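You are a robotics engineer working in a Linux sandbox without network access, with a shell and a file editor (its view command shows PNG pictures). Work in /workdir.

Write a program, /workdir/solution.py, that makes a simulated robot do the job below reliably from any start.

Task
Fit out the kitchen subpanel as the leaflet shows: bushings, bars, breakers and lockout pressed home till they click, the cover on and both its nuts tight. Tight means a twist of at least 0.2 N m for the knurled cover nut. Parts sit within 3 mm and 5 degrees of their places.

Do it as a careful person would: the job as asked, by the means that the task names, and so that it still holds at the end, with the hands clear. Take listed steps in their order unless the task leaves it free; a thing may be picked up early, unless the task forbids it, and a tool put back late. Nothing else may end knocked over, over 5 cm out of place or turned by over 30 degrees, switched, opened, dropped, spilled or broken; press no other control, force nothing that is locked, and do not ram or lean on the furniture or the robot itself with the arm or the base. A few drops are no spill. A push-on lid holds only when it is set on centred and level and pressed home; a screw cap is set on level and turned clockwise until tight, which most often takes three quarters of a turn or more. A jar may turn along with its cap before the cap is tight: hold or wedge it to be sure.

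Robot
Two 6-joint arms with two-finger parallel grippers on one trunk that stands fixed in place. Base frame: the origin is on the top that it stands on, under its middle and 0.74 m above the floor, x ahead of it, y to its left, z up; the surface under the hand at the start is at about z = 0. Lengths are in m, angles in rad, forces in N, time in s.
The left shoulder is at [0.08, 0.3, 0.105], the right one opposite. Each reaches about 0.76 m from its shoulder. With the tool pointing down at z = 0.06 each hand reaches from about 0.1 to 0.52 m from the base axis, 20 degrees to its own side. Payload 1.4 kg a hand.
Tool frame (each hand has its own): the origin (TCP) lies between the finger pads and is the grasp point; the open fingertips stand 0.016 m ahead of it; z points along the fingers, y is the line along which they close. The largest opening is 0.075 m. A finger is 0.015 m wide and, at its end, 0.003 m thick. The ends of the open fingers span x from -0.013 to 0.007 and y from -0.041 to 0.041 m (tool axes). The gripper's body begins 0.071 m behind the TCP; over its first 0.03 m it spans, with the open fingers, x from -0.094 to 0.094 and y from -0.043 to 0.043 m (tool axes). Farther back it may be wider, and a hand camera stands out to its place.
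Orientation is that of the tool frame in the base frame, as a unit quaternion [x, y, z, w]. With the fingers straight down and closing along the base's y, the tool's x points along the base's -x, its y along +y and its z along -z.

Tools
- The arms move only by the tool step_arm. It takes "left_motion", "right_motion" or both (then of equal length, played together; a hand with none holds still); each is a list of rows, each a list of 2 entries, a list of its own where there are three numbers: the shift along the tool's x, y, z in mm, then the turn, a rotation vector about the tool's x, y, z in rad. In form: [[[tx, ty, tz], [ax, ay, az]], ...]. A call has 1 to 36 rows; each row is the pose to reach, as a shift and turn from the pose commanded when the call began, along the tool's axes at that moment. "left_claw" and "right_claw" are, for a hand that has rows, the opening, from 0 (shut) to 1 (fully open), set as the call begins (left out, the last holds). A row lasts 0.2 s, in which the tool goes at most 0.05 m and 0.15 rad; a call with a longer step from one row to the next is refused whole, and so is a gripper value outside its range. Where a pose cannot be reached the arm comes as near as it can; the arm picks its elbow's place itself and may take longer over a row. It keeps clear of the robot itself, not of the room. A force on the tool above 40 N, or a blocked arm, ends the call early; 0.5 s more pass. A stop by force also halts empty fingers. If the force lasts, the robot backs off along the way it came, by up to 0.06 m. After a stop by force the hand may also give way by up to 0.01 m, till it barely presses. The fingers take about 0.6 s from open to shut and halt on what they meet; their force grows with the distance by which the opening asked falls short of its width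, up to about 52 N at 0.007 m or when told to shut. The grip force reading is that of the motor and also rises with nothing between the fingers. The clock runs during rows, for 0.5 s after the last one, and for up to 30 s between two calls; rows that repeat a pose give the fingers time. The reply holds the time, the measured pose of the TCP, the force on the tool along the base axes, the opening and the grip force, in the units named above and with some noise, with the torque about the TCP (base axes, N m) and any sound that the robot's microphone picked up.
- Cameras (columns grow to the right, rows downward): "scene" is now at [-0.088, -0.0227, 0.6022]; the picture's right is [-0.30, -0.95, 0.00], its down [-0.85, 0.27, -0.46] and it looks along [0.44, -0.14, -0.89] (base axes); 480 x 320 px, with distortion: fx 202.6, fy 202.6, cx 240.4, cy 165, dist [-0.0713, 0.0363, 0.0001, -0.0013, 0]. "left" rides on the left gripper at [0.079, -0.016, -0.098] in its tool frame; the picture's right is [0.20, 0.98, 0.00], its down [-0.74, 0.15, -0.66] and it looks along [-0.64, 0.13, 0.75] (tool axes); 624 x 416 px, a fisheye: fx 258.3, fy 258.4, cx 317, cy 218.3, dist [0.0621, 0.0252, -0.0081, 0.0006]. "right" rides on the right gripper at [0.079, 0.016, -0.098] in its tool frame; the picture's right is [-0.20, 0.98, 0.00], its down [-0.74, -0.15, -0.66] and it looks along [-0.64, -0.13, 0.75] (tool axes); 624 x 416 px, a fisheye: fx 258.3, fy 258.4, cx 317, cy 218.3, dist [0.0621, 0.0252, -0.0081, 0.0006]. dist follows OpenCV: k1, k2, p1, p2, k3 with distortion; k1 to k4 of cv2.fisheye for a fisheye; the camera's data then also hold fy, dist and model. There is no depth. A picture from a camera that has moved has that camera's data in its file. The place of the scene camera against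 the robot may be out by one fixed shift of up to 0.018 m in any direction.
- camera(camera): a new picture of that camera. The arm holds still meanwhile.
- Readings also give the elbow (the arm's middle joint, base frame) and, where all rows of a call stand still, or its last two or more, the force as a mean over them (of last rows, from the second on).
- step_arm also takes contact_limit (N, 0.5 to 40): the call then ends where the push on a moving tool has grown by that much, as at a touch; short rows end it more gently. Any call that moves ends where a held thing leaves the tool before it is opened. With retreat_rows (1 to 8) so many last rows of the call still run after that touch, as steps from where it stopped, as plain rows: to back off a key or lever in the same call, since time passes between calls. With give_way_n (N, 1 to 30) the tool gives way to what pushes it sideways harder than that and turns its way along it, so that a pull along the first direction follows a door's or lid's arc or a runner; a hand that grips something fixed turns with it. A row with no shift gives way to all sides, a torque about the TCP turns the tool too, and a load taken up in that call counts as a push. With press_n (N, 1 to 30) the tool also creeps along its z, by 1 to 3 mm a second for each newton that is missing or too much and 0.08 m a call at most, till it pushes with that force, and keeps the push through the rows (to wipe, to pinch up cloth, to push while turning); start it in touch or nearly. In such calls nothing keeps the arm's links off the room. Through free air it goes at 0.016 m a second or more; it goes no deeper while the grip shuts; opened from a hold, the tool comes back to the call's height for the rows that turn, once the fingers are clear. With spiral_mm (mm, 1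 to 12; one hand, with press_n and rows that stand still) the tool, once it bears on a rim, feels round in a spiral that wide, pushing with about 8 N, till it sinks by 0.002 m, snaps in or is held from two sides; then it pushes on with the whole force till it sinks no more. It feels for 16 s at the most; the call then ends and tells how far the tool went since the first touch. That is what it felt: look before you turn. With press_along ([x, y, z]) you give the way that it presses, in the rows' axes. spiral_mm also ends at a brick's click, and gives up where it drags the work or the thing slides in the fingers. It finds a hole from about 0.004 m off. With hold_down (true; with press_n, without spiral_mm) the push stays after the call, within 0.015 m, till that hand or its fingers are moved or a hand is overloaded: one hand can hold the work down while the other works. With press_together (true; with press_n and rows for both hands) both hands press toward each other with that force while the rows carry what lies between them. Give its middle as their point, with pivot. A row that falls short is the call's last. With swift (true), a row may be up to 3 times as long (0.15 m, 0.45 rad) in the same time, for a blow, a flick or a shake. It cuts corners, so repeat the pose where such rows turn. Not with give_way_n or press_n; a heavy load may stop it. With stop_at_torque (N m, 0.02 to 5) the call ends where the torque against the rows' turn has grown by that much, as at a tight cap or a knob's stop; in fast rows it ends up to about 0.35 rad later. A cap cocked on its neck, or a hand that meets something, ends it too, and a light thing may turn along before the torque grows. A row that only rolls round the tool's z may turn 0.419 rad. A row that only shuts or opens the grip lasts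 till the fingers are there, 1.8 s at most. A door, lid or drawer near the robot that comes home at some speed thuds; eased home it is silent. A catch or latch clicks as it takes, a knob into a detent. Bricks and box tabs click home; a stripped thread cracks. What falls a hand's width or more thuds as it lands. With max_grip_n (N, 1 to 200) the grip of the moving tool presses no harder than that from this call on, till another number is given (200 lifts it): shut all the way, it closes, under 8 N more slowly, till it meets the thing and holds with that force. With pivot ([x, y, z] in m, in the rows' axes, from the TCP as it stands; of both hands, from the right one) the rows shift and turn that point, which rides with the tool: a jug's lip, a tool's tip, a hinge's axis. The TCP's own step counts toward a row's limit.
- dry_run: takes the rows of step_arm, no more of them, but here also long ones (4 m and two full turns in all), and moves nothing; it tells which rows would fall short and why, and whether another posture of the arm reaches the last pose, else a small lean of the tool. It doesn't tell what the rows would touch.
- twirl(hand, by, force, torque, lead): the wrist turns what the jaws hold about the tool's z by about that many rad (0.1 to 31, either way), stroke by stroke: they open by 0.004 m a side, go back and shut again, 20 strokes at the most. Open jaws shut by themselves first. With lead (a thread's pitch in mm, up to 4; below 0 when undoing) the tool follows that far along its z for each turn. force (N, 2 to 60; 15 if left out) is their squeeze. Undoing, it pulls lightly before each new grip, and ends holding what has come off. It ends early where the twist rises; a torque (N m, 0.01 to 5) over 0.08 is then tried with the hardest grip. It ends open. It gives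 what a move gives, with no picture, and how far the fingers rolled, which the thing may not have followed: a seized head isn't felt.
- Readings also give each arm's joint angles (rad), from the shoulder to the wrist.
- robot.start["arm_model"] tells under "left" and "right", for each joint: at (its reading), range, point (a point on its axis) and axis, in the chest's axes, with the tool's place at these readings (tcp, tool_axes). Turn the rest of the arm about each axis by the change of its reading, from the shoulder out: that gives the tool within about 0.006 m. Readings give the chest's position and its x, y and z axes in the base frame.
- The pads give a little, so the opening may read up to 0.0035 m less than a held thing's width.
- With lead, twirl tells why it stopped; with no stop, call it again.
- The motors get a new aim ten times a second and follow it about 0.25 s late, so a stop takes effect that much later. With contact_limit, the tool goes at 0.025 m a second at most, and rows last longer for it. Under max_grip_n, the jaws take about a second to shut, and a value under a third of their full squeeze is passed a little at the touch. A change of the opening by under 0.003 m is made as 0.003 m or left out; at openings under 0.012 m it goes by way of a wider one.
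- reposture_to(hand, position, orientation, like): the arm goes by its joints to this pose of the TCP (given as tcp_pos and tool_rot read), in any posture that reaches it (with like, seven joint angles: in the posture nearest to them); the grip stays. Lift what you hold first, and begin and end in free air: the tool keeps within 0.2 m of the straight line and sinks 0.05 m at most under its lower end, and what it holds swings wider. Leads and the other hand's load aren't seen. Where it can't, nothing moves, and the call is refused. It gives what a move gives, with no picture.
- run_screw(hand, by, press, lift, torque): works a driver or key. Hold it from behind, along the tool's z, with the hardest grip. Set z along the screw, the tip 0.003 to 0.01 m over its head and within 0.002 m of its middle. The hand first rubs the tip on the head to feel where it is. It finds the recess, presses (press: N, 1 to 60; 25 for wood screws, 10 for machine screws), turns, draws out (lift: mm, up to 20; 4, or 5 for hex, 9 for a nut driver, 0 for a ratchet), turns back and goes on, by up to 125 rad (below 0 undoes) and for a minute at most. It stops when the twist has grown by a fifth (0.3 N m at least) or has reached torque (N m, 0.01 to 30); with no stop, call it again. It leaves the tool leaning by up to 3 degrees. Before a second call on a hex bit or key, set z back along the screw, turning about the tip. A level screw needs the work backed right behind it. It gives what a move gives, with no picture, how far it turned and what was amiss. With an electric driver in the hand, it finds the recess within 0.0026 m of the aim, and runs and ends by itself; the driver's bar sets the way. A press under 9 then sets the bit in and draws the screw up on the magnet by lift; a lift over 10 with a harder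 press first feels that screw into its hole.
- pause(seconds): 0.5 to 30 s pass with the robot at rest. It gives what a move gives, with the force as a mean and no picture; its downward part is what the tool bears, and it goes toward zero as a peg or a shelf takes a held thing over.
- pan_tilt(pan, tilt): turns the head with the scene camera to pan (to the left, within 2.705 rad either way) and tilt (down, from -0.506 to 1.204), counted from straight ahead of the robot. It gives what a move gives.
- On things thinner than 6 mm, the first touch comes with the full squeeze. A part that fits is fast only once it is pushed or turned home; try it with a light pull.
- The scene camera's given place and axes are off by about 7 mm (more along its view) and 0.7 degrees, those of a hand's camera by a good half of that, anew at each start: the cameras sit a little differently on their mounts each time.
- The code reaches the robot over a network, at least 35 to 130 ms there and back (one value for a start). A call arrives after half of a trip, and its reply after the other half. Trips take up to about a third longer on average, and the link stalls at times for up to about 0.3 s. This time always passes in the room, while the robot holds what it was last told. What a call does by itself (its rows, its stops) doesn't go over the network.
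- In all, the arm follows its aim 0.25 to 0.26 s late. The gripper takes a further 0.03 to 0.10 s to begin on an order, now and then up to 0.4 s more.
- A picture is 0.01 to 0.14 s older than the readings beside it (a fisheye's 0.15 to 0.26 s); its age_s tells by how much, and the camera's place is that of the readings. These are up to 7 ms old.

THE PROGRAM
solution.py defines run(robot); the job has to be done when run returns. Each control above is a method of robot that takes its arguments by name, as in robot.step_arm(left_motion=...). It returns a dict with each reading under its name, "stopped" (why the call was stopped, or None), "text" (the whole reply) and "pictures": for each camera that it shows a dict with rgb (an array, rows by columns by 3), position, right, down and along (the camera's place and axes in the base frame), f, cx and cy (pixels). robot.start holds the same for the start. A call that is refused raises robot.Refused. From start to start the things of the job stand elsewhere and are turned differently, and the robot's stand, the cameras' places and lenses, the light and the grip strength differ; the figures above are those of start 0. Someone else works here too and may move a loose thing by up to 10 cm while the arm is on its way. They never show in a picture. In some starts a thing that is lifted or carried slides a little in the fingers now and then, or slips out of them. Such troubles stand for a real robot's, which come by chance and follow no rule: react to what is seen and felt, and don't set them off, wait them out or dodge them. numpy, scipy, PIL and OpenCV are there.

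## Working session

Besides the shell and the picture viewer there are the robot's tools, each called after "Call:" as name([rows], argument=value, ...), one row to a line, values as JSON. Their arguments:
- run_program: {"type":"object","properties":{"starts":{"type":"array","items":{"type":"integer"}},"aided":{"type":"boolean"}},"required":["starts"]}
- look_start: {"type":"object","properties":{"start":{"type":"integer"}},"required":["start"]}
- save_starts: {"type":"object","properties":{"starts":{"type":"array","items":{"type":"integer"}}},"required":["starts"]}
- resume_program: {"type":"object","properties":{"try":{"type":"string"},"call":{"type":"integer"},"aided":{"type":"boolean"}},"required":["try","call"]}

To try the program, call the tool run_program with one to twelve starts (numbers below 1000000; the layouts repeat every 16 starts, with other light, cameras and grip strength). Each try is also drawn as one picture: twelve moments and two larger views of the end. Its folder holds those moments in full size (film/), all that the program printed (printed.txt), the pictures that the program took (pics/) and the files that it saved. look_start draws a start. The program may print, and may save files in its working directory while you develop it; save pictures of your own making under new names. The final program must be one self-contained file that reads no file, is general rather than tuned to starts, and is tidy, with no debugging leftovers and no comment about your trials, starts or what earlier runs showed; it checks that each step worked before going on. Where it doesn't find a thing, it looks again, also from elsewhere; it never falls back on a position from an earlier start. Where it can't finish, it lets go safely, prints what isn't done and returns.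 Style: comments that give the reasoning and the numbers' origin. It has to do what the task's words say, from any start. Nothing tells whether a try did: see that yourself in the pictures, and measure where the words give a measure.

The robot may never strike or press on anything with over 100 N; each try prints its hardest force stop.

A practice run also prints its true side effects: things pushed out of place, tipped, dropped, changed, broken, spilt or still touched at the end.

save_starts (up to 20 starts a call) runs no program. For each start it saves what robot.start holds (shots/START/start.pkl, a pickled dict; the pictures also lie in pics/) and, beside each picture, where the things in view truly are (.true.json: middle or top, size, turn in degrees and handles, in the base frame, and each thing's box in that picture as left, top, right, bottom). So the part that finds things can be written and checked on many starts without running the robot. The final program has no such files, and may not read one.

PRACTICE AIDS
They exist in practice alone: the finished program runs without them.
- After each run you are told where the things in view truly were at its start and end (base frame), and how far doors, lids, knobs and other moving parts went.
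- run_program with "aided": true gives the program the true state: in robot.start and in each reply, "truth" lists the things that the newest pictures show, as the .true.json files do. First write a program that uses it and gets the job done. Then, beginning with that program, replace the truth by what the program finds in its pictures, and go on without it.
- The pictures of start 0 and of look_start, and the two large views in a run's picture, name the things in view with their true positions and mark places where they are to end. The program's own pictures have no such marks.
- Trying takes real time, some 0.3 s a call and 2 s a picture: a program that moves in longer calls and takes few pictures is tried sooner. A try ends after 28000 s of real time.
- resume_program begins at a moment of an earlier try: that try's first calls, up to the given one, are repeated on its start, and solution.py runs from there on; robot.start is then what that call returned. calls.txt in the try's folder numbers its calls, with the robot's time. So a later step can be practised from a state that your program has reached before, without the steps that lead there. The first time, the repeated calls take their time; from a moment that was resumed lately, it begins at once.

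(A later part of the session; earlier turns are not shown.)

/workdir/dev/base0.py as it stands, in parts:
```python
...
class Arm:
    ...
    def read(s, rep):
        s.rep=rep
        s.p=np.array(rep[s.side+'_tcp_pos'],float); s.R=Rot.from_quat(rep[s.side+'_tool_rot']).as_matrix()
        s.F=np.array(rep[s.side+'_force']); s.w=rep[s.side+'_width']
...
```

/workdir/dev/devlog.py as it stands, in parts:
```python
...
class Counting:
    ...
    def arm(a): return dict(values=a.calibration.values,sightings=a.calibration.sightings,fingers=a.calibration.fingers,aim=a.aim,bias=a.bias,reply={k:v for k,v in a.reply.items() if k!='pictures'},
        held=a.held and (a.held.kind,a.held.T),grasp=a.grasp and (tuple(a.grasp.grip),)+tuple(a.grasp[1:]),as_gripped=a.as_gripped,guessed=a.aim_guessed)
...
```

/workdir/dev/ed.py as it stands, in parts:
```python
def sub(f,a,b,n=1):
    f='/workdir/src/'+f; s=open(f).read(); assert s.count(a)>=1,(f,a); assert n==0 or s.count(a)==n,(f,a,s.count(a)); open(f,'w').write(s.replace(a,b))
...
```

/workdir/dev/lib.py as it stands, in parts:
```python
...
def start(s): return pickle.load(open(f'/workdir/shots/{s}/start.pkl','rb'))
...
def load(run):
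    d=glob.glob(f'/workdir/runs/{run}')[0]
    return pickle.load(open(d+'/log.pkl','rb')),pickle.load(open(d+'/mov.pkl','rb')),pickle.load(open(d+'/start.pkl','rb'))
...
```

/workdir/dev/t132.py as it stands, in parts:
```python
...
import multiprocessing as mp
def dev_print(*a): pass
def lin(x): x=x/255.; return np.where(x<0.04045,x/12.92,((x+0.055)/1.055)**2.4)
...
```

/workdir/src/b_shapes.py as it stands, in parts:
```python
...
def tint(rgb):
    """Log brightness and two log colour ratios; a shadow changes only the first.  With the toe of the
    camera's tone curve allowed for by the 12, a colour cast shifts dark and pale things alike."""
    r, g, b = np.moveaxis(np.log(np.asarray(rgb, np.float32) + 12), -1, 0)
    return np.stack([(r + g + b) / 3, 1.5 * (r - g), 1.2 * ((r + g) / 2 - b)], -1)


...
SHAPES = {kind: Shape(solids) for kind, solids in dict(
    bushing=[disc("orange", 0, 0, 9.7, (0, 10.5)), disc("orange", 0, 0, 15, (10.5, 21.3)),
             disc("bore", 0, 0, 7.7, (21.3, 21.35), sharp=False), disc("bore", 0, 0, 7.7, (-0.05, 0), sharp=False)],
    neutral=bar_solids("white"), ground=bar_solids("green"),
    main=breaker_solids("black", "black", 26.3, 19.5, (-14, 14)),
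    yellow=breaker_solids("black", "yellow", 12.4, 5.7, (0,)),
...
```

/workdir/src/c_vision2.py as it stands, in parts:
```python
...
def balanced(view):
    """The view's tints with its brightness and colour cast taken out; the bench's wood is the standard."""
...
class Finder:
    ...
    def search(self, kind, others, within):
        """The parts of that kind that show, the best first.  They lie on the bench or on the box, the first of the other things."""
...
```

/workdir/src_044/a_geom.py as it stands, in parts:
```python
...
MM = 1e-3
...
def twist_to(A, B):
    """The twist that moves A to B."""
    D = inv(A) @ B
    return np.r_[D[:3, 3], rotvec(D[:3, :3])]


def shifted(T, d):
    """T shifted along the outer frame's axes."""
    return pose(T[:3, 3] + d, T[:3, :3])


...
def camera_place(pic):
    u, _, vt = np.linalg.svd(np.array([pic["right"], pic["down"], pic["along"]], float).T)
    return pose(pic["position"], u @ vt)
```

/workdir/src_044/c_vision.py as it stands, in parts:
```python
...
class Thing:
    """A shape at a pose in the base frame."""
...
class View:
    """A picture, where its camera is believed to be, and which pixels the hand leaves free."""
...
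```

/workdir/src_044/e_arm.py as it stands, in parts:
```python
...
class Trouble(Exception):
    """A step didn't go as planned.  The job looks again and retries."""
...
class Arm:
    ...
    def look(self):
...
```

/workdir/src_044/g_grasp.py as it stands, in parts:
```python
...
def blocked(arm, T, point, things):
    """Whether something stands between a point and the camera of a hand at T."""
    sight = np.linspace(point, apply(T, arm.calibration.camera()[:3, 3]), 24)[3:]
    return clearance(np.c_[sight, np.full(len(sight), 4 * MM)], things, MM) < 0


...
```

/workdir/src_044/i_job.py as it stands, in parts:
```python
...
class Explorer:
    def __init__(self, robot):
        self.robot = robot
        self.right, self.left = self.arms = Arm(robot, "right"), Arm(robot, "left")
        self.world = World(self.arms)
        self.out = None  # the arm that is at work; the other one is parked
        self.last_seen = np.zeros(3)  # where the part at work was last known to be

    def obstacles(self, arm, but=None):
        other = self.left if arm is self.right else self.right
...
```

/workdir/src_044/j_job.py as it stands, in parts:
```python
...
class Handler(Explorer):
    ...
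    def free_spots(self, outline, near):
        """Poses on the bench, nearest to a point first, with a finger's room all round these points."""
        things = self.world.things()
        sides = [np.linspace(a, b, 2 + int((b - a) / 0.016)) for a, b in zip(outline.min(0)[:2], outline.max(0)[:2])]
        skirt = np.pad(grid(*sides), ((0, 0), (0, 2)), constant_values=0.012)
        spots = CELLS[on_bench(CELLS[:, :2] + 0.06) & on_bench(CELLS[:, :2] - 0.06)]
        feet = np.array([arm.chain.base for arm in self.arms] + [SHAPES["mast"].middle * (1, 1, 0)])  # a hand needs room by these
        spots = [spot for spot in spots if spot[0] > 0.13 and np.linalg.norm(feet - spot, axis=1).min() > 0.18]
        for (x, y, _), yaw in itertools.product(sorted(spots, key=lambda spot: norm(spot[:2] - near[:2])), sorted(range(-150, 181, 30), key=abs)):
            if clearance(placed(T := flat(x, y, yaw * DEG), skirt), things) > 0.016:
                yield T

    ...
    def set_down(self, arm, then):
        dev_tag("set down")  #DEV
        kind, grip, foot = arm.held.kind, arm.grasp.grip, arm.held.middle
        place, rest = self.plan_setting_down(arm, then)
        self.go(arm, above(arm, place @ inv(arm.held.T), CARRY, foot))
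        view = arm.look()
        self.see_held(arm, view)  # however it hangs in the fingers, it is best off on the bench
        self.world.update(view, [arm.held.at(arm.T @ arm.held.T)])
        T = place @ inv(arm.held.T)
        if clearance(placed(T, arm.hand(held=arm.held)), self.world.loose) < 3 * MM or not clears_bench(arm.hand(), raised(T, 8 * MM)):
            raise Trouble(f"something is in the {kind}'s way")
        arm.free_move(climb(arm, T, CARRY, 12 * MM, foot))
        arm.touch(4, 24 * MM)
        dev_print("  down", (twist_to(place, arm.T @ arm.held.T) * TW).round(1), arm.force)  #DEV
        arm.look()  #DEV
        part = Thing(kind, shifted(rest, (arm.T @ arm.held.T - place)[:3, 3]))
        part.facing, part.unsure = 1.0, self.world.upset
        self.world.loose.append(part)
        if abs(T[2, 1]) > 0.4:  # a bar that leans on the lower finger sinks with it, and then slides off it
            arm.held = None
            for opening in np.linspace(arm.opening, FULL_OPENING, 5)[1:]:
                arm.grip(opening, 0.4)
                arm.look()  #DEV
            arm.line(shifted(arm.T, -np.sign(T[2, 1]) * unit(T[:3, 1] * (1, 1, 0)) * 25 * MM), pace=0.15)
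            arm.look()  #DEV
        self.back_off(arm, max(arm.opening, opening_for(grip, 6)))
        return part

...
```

```bash
cd /workdir/dev; sed -i 's/^def dev_print(\*a): pass/import lib; lib.dev_print=lambda *a: None/' t132.py; timeout 570 python t132.py warm cool dark bright green pink blur grain haze 2>&1 | cut -c1-400 | tail -12
```

```text
warm missing [('265', ['cover', 'neutral'])] false [] 53
cool missing [] false [] 46
dark missing [] false [] 45
bright missing [('265', ['cover', 'neutral'])] false [] 55
green missing [] false [] 42
pink missing [] false [] 43
blur missing [] false [] 43
grain missing [('261', ['main']), ('262', ['main']), ('263', ['main']), ('266', ['main']), ('269', ['main']), ('270', ['main'])] false [('262', ['neutral'])] 44
haze missing [('260', ['bushing', 'nut']), ('261', ['yellow', 'blue', 'bushing', 'nut']), ('262', ['yellow', 'blue', 'bushing', 'main', 'nut']), ('263', ['yellow', 'blue', 'bushing', 'nut']), ('265', ['blue', 'nut']), ('266', ['bushing', 'nut']), ('267', ['yellow', 'blue', 'nut']), ('269', ['yellow', 'bushing', 'nut']), ('270', ['yellow', 'blue', 'bushing', 'nut']), ('271', ['yellow', 'blue', 'bus
```

Call:
save_starts(starts=[2000,2001,2002,2003,2004,2005,2006,2007,2008,2009,2010,2011,2012,2013,2014,2015,2016,2017,2018,2019])

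```text
shots/2000: start.pkl, pics/000_scene.true.json, pics/000_right.true.json, pics/000_left.true.json
shots/2001: start.pkl, pics/000_scene.true.json, pics/000_right.true.json, pics/000_left.true.json
shots/2002: start.pkl, pics/000_scene.true.json, pics/000_right.true.json, pics/000_left.true.json
shots/2003: start.pkl, pics/000_scene.true.json, pics/000_right.true.json, pics/000_left.true.json
shots/2004: start.pkl, pics/000_scene.true.json, pics/000_right.true.json, pics/000_left.true.json
shots/2005: start.pkl, pics/000_scene.true.json, pics/000_right.true.json, pics/000_left.true.json
shots/2006: start.pkl, pics/000_scene.true.json, pics/000_right.true.json, pics/000_left.true.json
shots/2007: start.pkl, pics/000_scene.true.json, pics/000_right.true.json, pics/000_left.true.json
shots/2008: start.pkl, pics/000_scene.true.json, pics/000_right.true.json, pics/000_left.true.json
shots/2009: start.pkl, pics/000_scene.true.json, pics/000_right.true.json, pics/000_left.true.json
shots/2010: start.pkl, pics/000_scene.true.json, pics/000_right.true.json, pics/000_left.true.json
shots/2011: start.pkl, pics/000_scene.true.json, pics/000_right.true.json, pics/000_left.true.json
shots/2012: start.pkl, pics/000_scene.true.json, pics/000_right.true.json, pics/000_left.true.json
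shots/2013: start.pkl, pics/000_scene.true.json, pics/000_right.true.json, pics/000_left.true.json
shots/2014: start.pkl, pics/000_scene.true.json, pics/000_right.true.json, pics/000_left.true.json
shots/2015: start.pkl, pics/000_scene.true.json, pics/000_right.true.json, pics/000_left.true.json
shots/2016: start.pkl, pics/000_scene.true.json, pics/000_right.true.json, pics/000_left.true.json
shots/2017: start.pkl, pics/000_scene.true.json, pics/000_right.true.json, pics/000_left.true.json
shots/2018: start.pkl, pics/000_scene.true.json, pics/000_right.true.json, pics/000_left.true.json
shots/2019: start.pkl, pics/000_scene.true.json, pics/000_right.true.json, pics/000_left.true.json
```

Call:
save_starts(starts=[2020,2021,2022,2023,2024,2025,2026,2027,2028,2029,2030,2031,2032,2033,2034,2035,2036,2037,2038,2039])

```text
shots/2020: start.pkl, pics/000_scene.true.json, pics/000_right.true.json, pics/000_left.true.json
shots/2021: start.pkl, pics/000_scene.true.json, pics/000_right.true.json, pics/000_left.true.json
shots/2022: start.pkl, pics/000_scene.true.json, pics/000_right.true.json, pics/000_left.true.json
shots/2023: start.pkl, pics/000_scene.true.json, pics/000_right.true.json, pics/000_left.true.json
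shots/2024: start.pkl, pics/000_scene.true.json, pics/000_right.true.json, pics/000_left.true.json
shots/2025: start.pkl, pics/000_scene.true.json, pics/000_right.true.json, pics/000_left.true.json
shots/2026: start.pkl, pics/000_scene.true.json, pics/000_right.true.json, pics/000_left.true.json
shots/2027: start.pkl, pics/000_scene.true.json, pics/000_right.true.json, pics/000_left.true.json
shots/2028: start.pkl, pics/000_scene.true.json, pics/000_right.true.json, pics/000_left.true.json
shots/2029: start.pkl, pics/000_scene.true.json, pics/000_right.true.json, pics/000_left.true.json
shots/2030: start.pkl, pics/000_scene.true.json, pics/000_right.true.json, pics/000_left.true.json
shots/2031: start.pkl, pics/000_scene.true.json, pics/000_right.true.json, pics/000_left.true.json
shots/2032: start.pkl, pics/000_scene.true.json, pics/000_right.true.json, pics/000_left.true.json
shots/2033: start.pkl, pics/000_scene.true.json, pics/000_right.true.json, pics/000_left.true.json
shots/2034: start.pkl, pics/000_scene.true.json, pics/000_right.true.json, pics/000_left.true.json
shots/2035: start.pkl, pics/000_scene.true.json, pics/000_right.true.json, pics/000_left.true.json
shots/2036: start.pkl, pics/000_scene.true.json, pics/000_right.true.json, pics/000_left.true.json
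shots/2037: start.pkl, pics/000_scene.true.json, pics/000_right.true.json, pics/000_left.true.json
shots/2038: start.pkl, pics/000_scene.true.json, pics/000_right.true.json, pics/000_left.true.json
shots/2039: start.pkl, pics/000_scene.true.json, pics/000_right.true.json, pics/000_left.true.json
```

Call:
save_starts(starts=[2040,2041,2042,2043,2044,2045,2046,2047,2048,2049,2050,2051,2052,2053,2054,2055,2056,2057,2058,2059])

```text
shots/2040: start.pkl, pics/000_scene.true.json, pics/000_right.true.json, pics/000_left.true.json
shots/2041: start.pkl, pics/000_scene.true.json, pics/000_right.true.json, pics/000_left.true.json
shots/2042: start.pkl, pics/000_scene.true.json, pics/000_right.true.json, pics/000_left.true.json
shots/2043: start.pkl, pics/000_scene.true.json, pics/000_right.true.json, pics/000_left.true.json
shots/2044: start.pkl, pics/000_scene.true.json, pics/000_right.true.json, pics/000_left.true.json
shots/2045: start.pkl, pics/000_scene.true.json, pics/000_right.true.json, pics/000_left.true.json
shots/2046: start.pkl, pics/000_scene.true.json, pics/000_right.true.json, pics/000_left.true.json
shots/2047: start.pkl, pics/000_scene.true.json, pics/000_right.true.json, pics/000_left.true.json
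shots/2048: start.pkl, pics/000_scene.true.json, pics/000_right.true.json, pics/000_left.true.json
shots/2049: start.pkl, pics/000_scene.true.json, pics/000_right.true.json, pics/000_left.true.json
shots/2050: start.pkl, pics/000_scene.true.json, pics/000_right.true.json, pics/000_left.true.json
shots/2051: start.pkl, pics/000_scene.true.json, pics/000_right.true.json, pics/000_left.true.json
shots/2052: start.pkl, pics/000_scene.true.json, pics/000_right.true.json, pics/000_left.true.json
shots/2053: start.pkl, pics/000_scene.true.json, pics/000_right.true.json, pics/000_left.true.json
shots/2054: start.pkl, pics/000_scene.true.json, pics/000_right.true.json, pics/000_left.true.json
shots/2055: start.pkl, pics/000_scene.true.json, pics/000_right.true.json, pics/000_left.true.json
shots/2056: start.pkl, pics/000_scene.true.json, pics/000_right.true.json, pics/000_left.true.json
shots/2057: start.pkl, pics/000_scene.true.json, pics/000_right.true.json, pics/000_left.true.json
shots/2058: start.pkl, pics/000_scene.true.json, pics/000_right.true.json, pics/000_left.true.json
shots/2059: start.pkl, pics/000_scene.true.json, pics/000_right.true.json, pics/000_left.true.json
```

Call:
save_starts(starts=[2060,2061,2062,2063,2064,2065,2066,2067,2068,2069,2070,2071,2072,2073,2074,2075,2076,2077,2078,2079])

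```text
shots/2060: start.pkl, pics/000_scene.true.json, pics/000_right.true.json, pics/000_left.true.json
shots/2061: start.pkl, pics/000_scene.true.json, pics/000_right.true.json, pics/000_left.true.json
shots/2062: start.pkl, pics/000_scene.true.json, pics/000_right.true.json, pics/000_left.true.json
shots/2063: start.pkl, pics/000_scene.true.json, pics/000_right.true.json, pics/000_left.true.json
shots/2064: start.pkl, pics/000_scene.true.json, pics/000_right.true.json, pics/000_left.true.json
shots/2065: start.pkl, pics/000_scene.true.json, pics/000_right.true.json, pics/000_left.true.json
shots/2066: start.pkl, pics/000_scene.true.json, pics/000_right.true.json, pics/000_left.true.json
shots/2067: start.pkl, pics/000_scene.true.json, pics/000_right.true.json, pics/000_left.true.json
shots/2068: start.pkl, pics/000_scene.true.json, pics/000_right.true.json, pics/000_left.true.json
shots/2069: start.pkl, pics/000_scene.true.json, pics/000_right.true.json, pics/000_left.true.json
shots/2070: start.pkl, pics/000_scene.true.json, pics/000_right.true.json, pics/000_left.true.json
shots/2071: start.pkl, pics/000_scene.true.json, pics/000_right.true.json, pics/000_left.true.json
shots/2072: start.pkl, pics/000_scene.true.json, pics/000_right.true.json, pics/000_left.true.json
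shots/2073: start.pkl, pics/000_scene.true.json, pics/000_right.true.json, pics/000_left.true.json
shots/2074: start.pkl, pics/000_scene.true.json, pics/000_right.true.json, pics/000_left.true.json
shots/2075: start.pkl, pics/000_scene.true.json, pics/000_right.true.json, pics/000_left.true.json
shots/2076: start.pkl, pics/000_scene.true.json, pics/000_right.true.json, pics/000_left.true.json
shots/2077: start.pkl, pics/000_scene.true.json, pics/000_right.true.json, pics/000_left.true.json
shots/2078: start.pkl, pics/000_scene.true.json, pics/000_right.true.json, pics/000_left.true.json
shots/2079: start.pkl, pics/000_scene.true.json, pics/000_right.true.json, pics/000_left.true.json
```

Call:
save_starts(starts=[2080,2081,2082,2083,2084,2085,2086,2087,2088,2089,2090,2091,2092,2093,2094,2095,2096,2097,2098,2099])

```text
shots/2080: start.pkl, pics/000_scene.true.json, pics/000_right.true.json, pics/000_left.true.json
shots/2081: start.pkl, pics/000_scene.true.json, pics/000_right.true.json, pics/000_left.true.json
shots/2082: start.pkl, pics/000_scene.true.json, pics/000_right.true.json, pics/000_left.true.json
shots/2083: start.pkl, pics/000_scene.true.json, pics/000_right.true.json, pics/000_left.true.json
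shots/2084: start.pkl, pics/000_scene.true.json, pics/000_right.true.json, pics/000_left.true.json
shots/2085: start.pkl, pics/000_scene.true.json, pics/000_right.true.json, pics/000_left.true.json
shots/2086: start.pkl, pics/000_scene.true.json, pics/000_right.true.json, pics/000_left.true.json
shots/2087: start.pkl, pics/000_scene.true.json, pics/000_right.true.json, pics/000_left.true.json
shots/2088: start.pkl, pics/000_scene.true.json, pics/000_right.true.json, pics/000_left.true.json
shots/2089: start.pkl, pics/000_scene.true.json, pics/000_right.true.json, pics/000_left.true.json
shots/2090: start.pkl, pics/000_scene.true.json, pics/000_right.true.json, pics/000_left.true.json
shots/2091: start.pkl, pics/000_scene.true.json, pics/000_right.true.json, pics/000_left.true.json
shots/2092: start.pkl, pics/000_scene.true.json, pics/000_right.true.json, pics/000_left.true.json
shots/2093: start.pkl, pics/000_scene.true.json, pics/000_right.true.json, pics/000_left.true.json
shots/2094: start.pkl, pics/000_scene.true.json, pics/000_right.true.json, pics/000_left.true.json
shots/2095: start.pkl, pics/000_scene.true.json, pics/000_right.true.json, pics/000_left.true.json
shots/2096: start.pkl, pics/000_scene.true.json, pics/000_right.true.json, pics/000_left.true.json
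shots/2097: start.pkl, pics/000_scene.true.json, pics/000_right.true.json, pics/000_left.true.json
shots/2098: start.pkl, pics/000_scene.true.json, pics/000_right.true.json, pics/000_left.true.json
shots/2099: start.pkl, pics/000_scene.true.json, pics/000_right.true.json, pics/000_left.true.json
```

Call:
save_starts(starts=[2100,2101,2102,2103,2104,2105,2106,2107,2108,2109,2110,2111,2112,2113,2114,2115,2116,2117,2118,2119])

```text
shots/2100: start.pkl, pics/000_scene.true.json, pics/000_right.true.json, pics/000_left.true.json
shots/2101: start.pkl, pics/000_scene.true.json, pics/000_right.true.json, pics/000_left.true.json
shots/2102: start.pkl, pics/000_scene.true.json, pics/000_right.true.json, pics/000_left.true.json
shots/2103: start.pkl, pics/000_scene.true.json, pics/000_right.true.json, pics/000_left.true.json
shots/2104: start.pkl, pics/000_scene.true.json, pics/000_right.true.json, pics/000_left.true.json
shots/2105: start.pkl, pics/000_scene.true.json, pics/000_right.true.json, pics/000_left.true.json
shots/2106: start.pkl, pics/000_scene.true.json, pics/000_right.true.json, pics/000_left.true.json
shots/2107: start.pkl, pics/000_scene.true.json, pics/000_right.true.json, pics/000_left.true.json
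shots/2108: start.pkl, pics/000_scene.true.json, pics/000_right.true.json, pics/000_left.true.json
shots/2109: start.pkl, pics/000_scene.true.json, pics/000_right.true.json, pics/000_left.true.json
shots/2110: start.pkl, pics/000_scene.true.json, pics/000_right.true.json, pics/000_left.true.json
shots/2111: start.pkl, pics/000_scene.true.json, pics/000_right.true.json, pics/000_left.true.json
shots/2112: start.pkl, pics/000_scene.true.json, pics/000_right.true.json, pics/000_left.true.json
shots/2113: start.pkl, pics/000_scene.true.json, pics/000_right.true.json, pics/000_left.true.json
shots/2114: start.pkl, pics/000_scene.true.json, pics/000_right.true.json, pics/000_left.true.json
shots/2115: start.pkl, pics/000_scene.true.json, pics/000_right.true.json, pics/000_left.true.json
shots/2116: start.pkl, pics/000_scene.true.json, pics/000_right.true.json, pics/000_left.true.json
shots/2117: start.pkl, pics/000_scene.true.json, pics/000_right.true.json, pics/000_left.true.json
shots/2118: start.pkl, pics/000_scene.true.json, pics/000_right.true.json, pics/000_left.true.json
shots/2119: start.pkl, pics/000_scene.true.json, pics/000_right.true.json, pics/000_left.true.json
```

Call:
save_starts(starts=[2120,2121,2122,2123,2124,2125,2126,2127,2128,2129,2130,2131,2132,2133,2134,2135,2136,2137,2138,2139])

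```text
shots/2120: start.pkl, pics/000_scene.true.json, pics/000_right.true.json, pics/000_left.true.json
shots/2121: start.pkl, pics/000_scene.true.json, pics/000_right.true.json, pics/000_left.true.json
shots/2122: start.pkl, pics/000_scene.true.json, pics/000_right.true.json, pics/000_left.true.json
shots/2123: start.pkl, pics/000_scene.true.json, pics/000_right.true.json, pics/000_left.true.json
shots/2124: start.pkl, pics/000_scene.true.json, pics/000_right.true.json, pics/000_left.true.json
shots/2125: start.pkl, pics/000_scene.true.json, pics/000_right.true.json, pics/000_left.true.json
shots/2126: start.pkl, pics/000_scene.true.json, pics/000_right.true.json, pics/000_left.true.json
shots/2127: start.pkl, pics/000_scene.true.json, pics/000_right.true.json, pics/000_left.true.json
shots/2128: start.pkl, pics/000_scene.true.json, pics/000_right.true.json, pics/000_left.true.json
shots/2129: start.pkl, pics/000_scene.true.json, pics/000_right.true.json, pics/000_left.true.json
shots/2130: start.pkl, pics/000_scene.true.json, pics/000_right.true.json, pics/000_left.true.json
shots/2131: start.pkl, pics/000_scene.true.json, pics/000_right.true.json, pics/000_left.true.json
shots/2132: start.pkl, pics/000_scene.true.json, pics/000_right.true.json, pics/000_left.true.json
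shots/2133: start.pkl, pics/000_scene.true.json, pics/000_right.true.json, pics/000_left.true.json
shots/2134: start.pkl, pics/000_scene.true.json, pics/000_right.true.json, pics/000_left.true.json
shots/2135: start.pkl, pics/000_scene.true.json, pics/000_right.true.json, pics/000_left.true.json
shots/2136: start.pkl, pics/000_scene.true.json, pics/000_right.true.json, pics/000_left.true.json
shots/2137: start.pkl, pics/000_scene.true.json, pics/000_right.true.json, pics/000_left.true.json
shots/2138: start.pkl, pics/000_scene.true.json, pics/000_right.true.json, pics/000_left.true.json
shots/2139: start.pkl, pics/000_scene.true.json, pics/000_right.true.json, pics/000_left.true.json
```

Call:
save_starts(starts=[2140,2141,2142,2143,2144,2145,2146,2147,2148,2149,2150,2151,2152,2153,2154,2155,2156,2157,2158,2159])

```text
shots/2140: start.pkl, pics/000_scene.true.json, pics/000_right.true.json, pics/000_left.true.json
shots/2141: start.pkl, pics/000_scene.true.json, pics/000_right.true.json, pics/000_left.true.json
shots/2142: start.pkl, pics/000_scene.true.json, pics/000_right.true.json, pics/000_left.true.json
shots/2143: start.pkl, pics/000_scene.true.json, pics/000_right.true.json, pics/000_left.true.json
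shots/2144: start.pkl, pics/000_scene.true.json, pics/000_right.true.json, pics/000_left.true.json
shots/2145: start.pkl, pics/000_scene.true.json, pics/000_right.true.json, pics/000_left.true.json
shots/2146: start.pkl, pics/000_scene.true.json, pics/000_right.true.json, pics/000_left.true.json
shots/2147: start.pkl, pics/000_scene.true.json, pics/000_right.true.json, pics/000_left.true.json
shots/2148: start.pkl, pics/000_scene.true.json, pics/000_right.true.json, pics/000_left.true.json
shots/2149: start.pkl, pics/000_scene.true.json, pics/000_right.true.json, pics/000_left.true.json
shots/2150: start.pkl, pics/000_scene.true.json, pics/000_right.true.json, pics/000_left.true.json
shots/2151: start.pkl, pics/000_scene.true.json, pics/000_right.true.json, pics/000_left.true.json
shots/2152: start.pkl, pics/000_scene.true.json, pics/000_right.true.json, pics/000_left.true.json
shots/2153: start.pkl, pics/000_scene.true.json, pics/000_right.true.json, pics/000_left.true.json
shots/2154: start.pkl, pics/000_scene.true.json, pics/000_right.true.json, pics/000_left.true.json
shots/2155: start.pkl, pics/000_scene.true.json, pics/000_right.true.json, pics/000_left.true.json
shots/2156: start.pkl, pics/000_scene.true.json, pics/000_right.true.json, pics/000_left.true.json
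shots/2157: start.pkl, pics/000_scene.true.json, pics/000_right.true.json, pics/000_left.true.json
shots/2158: start.pkl, pics/000_scene.true.json, pics/000_right.true.json, pics/000_left.true.json
shots/2159: start.pkl, pics/000_scene.true.json, pics/000_right.true.json, pics/000_left.true.json
```

```bash
cd /workdir/dev; cat > t133.py <<'E'
from lib import *
rows=[]
for f in sorted(glob.glob('/workdir/shots/*/start.pkl'))+sorted(glob.glob('/workdir/runs/0[234]*/start.pkl')):
    s=f.split('/')[-2].split('start')[-1]
    if any(r[0]==s for r in rows): continue
    st=pickle.load(open(f,'rb'))
    for c,pic in st['pictures'].items():
        v=View(pic,camera_place(pic)); cast=(tint(cv2.GaussianBlur(v.rgb,(0,0),0.7))-balanced(v))[150,250]
        L=v.rgb.mean(2); free=cv2.erode(v.free,np.ones((9,9)))>0; hp=(L-cv2.GaussianBlur(L,(0,0),1.5))[free]
        l=v.light; g1=np.hypot(*np.gradient(tint(v.rgb)[...,0]))[free]; g2=np.hypot(*np.gradient(cv2.GaussianBlur(l,(0,0),1.5)))[free]; k=g2>np.percentile(g2,98)
        rows.append((s,c,*cast,np.percentile(np.abs(hp),30),g1[k].mean()/g2[k].mean(),(v.rgb.max(2)[free]>=254).mean()))
for c in ('scene','left','right'):
    R=[r for r in rows if r[1]==c]; A=np.array([r[2:] for r in R]); print(c,len(R),'median',np.median(A,0).round(2)); lo,hi=np.percentile(A,[2,98],axis=0); print('  ',lo.round(2),hi.round(2))
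    for r,a in zip(R,A):
        if ((a<lo-0.35*(hi-lo)-0.01)|(a>hi+0.35*(hi-lo)+0.03)).any(): print('   ',r[0],np.round(r[2:],2))
E
python t133.py
```

```text
scene 331 median [0.03 0.   0.01 0.82 1.94 0.  ]
   [-0.16 -0.1  -0.1   0.51  1.77  0.  ] [0.24 0.09 0.1  1.35 2.27 0.01]
    233 [ 0.06 -0.3  -0.22  1.24  1.8   0.  ]
    271 [ 0.16 -0.26 -0.23  1.23  1.92  0.01]
left 331 median [-0.01  0.01  0.02  0.65  1.69  0.  ]
   [-0.2  -0.09 -0.1   0.41  1.48  0.  ] [0.22 0.09 0.11 1.07 1.97 0.  ]
    268 [-0.75 -0.04 -0.07  0.32  1.47  0.  ]
right 331 median [0.03 0.01 0.01 0.61 1.77 0.  ]
   [-0.18 -0.09 -0.09  0.39  1.54  0.  ] [0.25 0.12 0.11 1.05 2.04 0.  ]
    1046 [ 0.2  -0.25 -0.22  0.53  1.69  0.  ]
    2072 [ 0.03 -0.18 -0.21  0.62  1.74  0.  ]
    2091 [0.27 0.05 0.04 0.49 1.92 0.04]
    264 [-0.01  0.62  0.49  0.44  1.82  0.03]
```

```bash
cd /workdir; diff -r src_044 src | head -40; cat > /tmp/p2.py <<'E'
import glob,re,numpy as np,pickle
rows=[]; F=[]
for d in sorted(glob.glob('/workdir/runs/0[234][0-9]_start*')):
    if int(d.split('/')[-1][:3])<26: continue
    try: L=open(d+'/dev.txt').read().split('\n'); mov=pickle.load(open(d+'/mov.pkl','rb'))
    except: continue
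    for l in L:
        if '] ' in l and re.search(r'\]\s+down \[',l):
            a=re.findall(r'\[([^\]]*)\]',l); rows.append((np.array(a[1].split(),float),d[-12:],a[0]))
    for i,m in enumerate(mov[:-1]):
        if m['tag']=='set down' and 'press_n' in mov[i+1]['args'] and 'press_n' not in m['args']: F.append((m['rep'][m['side']+'_force'][2],d[-12:],i+1))
z=np.array([r[0][2] for r in rows]); print(len(z),np.percentile(z,[0,1,50,99,100]).round(1))
for r in rows:
    if abs(r[0][2])>6: print(r)
print(sorted(F,reverse=True)[:6])
E
python /tmp/p2.py
```

```text
diff -r src_044/b_shapes.py src/b_shapes.py
21c21,22
<     """Log brightness and two log colour ratios; a shadow changes only the first."""
---
>     """Log brightness and two log colour ratios; a shadow changes only the first.  With the toe of the
>     camera's tone curve allowed for by the 12, a colour cast shifts dark and pale things alike."""
diff -r src_044/c_vision2.py src/c_vision2.py
79,80c79,80
<     """The view's picture with its brightness and colour cast taken out; the bench's wood is the standard."""
<     rgb = cv2.GaussianBlur(view.rgb, (0, 0), 0.7)
---
>     """The view's tints with its brightness and colour cast taken out; the bench's wood is the standard."""
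>     tints = tint(cv2.GaussianBlur(view.rgb, (0, 0), 0.7))
84c84
<     hues, casts = tint(rgb[::12, ::12][view.free[::12, ::12] > 0])[:, 1:], grid(*[np.arange(-0.6, 0.61, 0.04)] * 2)
---
>     hues, casts = tints[::12, ::12][view.free[::12, ::12] > 0][:, 1:], grid(*[np.arange(-0.88, 0.89, 0.04)] * 2)
87,88c87,88
<     wood = rgb[v, u][np.linalg.norm(tint(rgb[v, u])[:, 1:] - hue, axis=1) < 0.11]
<     return rgb * (np.divide(COLOURS["wood"], np.median(wood, axis=0)) if len(wood) > 50 else 1)
---
>     wood = tints[v, u][np.linalg.norm(tints[v, u, 1:] - hue, axis=1) < 0.11]
>     return tints + (tint(COLOURS["wood"]) - np.median(wood, axis=0) if len(wood) > 50 else 0)
95c95
<         self.view, self.upset, self.tint, self.maps = view, upset, tint(balanced(view)), {}
---
>         self.view, self.upset, self.tint, self.maps = view, upset, balanced(view), {}
245 [-8.  -4.6 -1.   3.7 51.6]
(array([-2. , -8.9, -8. , -0.6,  0. , -1.2]), '036_start237', '579s p67 m179')
(array([ 6.5, 32.6, 51.6,  7.7, -1.7,  0.5]), '044_start264', '671s p69 m197')
[(25.8, '044_start264', 195), (2.4, '042_start244', 167), (2.4, '026_start208', 458), (2.3, '044_start268', 634), (2.3, '040_start237', 72), (2.3, '026_start203', 170)]
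```

```bash
cd /workdir/dev; cat > /tmp/p1.py <<'E'
from ed import *
sub('i_job.py','''        self.last_seen = np.zeros(3)  # where the part at work was last known to be
''','''        self.last_seen = np.zeros(3)  # where the part at work was last known to be
        self.blocked = []  # spots that looked free, but where a part came down on something
''')
sub('j_job.py','''        feet = np.array([arm.chain.base for arm in self.arms] + [SHAPES["mast"].middle * (1, 1, 0)])  # a hand needs room by these
''','''        feet = np.array([arm.chain.base for arm in self.arms] + [SHAPES["mast"].middle * (1, 1, 0)] + self.blocked)  # a hand needs room by these
''')
sub('j_job.py','''        arm.look()  #DEV
        part = Thing(kind, shifted(rest''','''        arm.look()  #DEV
        if twist_to(place, arm.T @ arm.held.T)[2] > 8 * MM:  # the bench's height is known to half of that
            self.blocked.append(place[:3, 3])
            raise Trouble(f"the {kind} has come down on something")
        part = Thing(kind, shifted(rest''')
E
PYTHONPATH=.:$PYTHONPATH python /tmp/p1.py; grep -n "def dev_restore" -A22 devlog.py | head -40; cd ..; dev/res.sh
```

```text
39:def dev_restore(robot,run,call):
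40-    d=f'/workdir/runs/{run}/'; s=_pk.load(open(d+f'ckpt_{call}.pkl','rb'))
41-    job=Job(Counting(robot,_pk.load(open(d+'start.pkl','rb')),call)); _JOB[0]=job; job.dev_things=lambda: job.world.things()
42-    for a in job.arms:
43-        e=s['arms'][a.side]; c=a.calibration; c.values,c.sightings,c.fingers=e['values'],e['sightings'],e['fingers']
44-        a.take({**e['reply'],'text':''}); a.aim,a.bias,a.as_gripped,a.aim_guessed=e['aim'],e['bias'],e['as_gripped'],e['guessed']
45-        a.held=e['held'] and Thing(*e['held']); a.grasp=e['grasp'] and Grasp(Grip(*e['grasp'][0]),*e['grasp'][1:])
46-    w=job.world; w.box=Thing('box',s['box']); w.leaflet=Thing('leaflet',s['leaflet'])
47-    for k in s['fitted']: w.add_to_box(STEPS[k])
48-    for k,T,f,*u in s['loose']:
49-        t=Thing(k,T); t.facing=f; t.unsure=any(u); w.loose.append(t)
50-    job.last_seen=s.get('last_seen',job.last_seen)
51-    w.upset=s.get('upset',False)
52-    job.out=job.right if s['out']=='right' else job.left
53-    return job
54-def dev_truth(word):
55-    t=_JOB[0].robot.truth
56-    t=t.get('things',t) if isinstance(t,dict) else t or []
57-    return [{k:v for k,v in e.items() if k not in('box','name','size')} for e in t if word in e.get('name','')]
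58-def dev_trouble(t):
59-    import traceback
60-    dev_print('TROUBLE',t if isinstance(t,Trouble) else ' | '.join(l.strip() for l in traceback.format_exc().split('\n')[-8:] if '^^' not in l))
```

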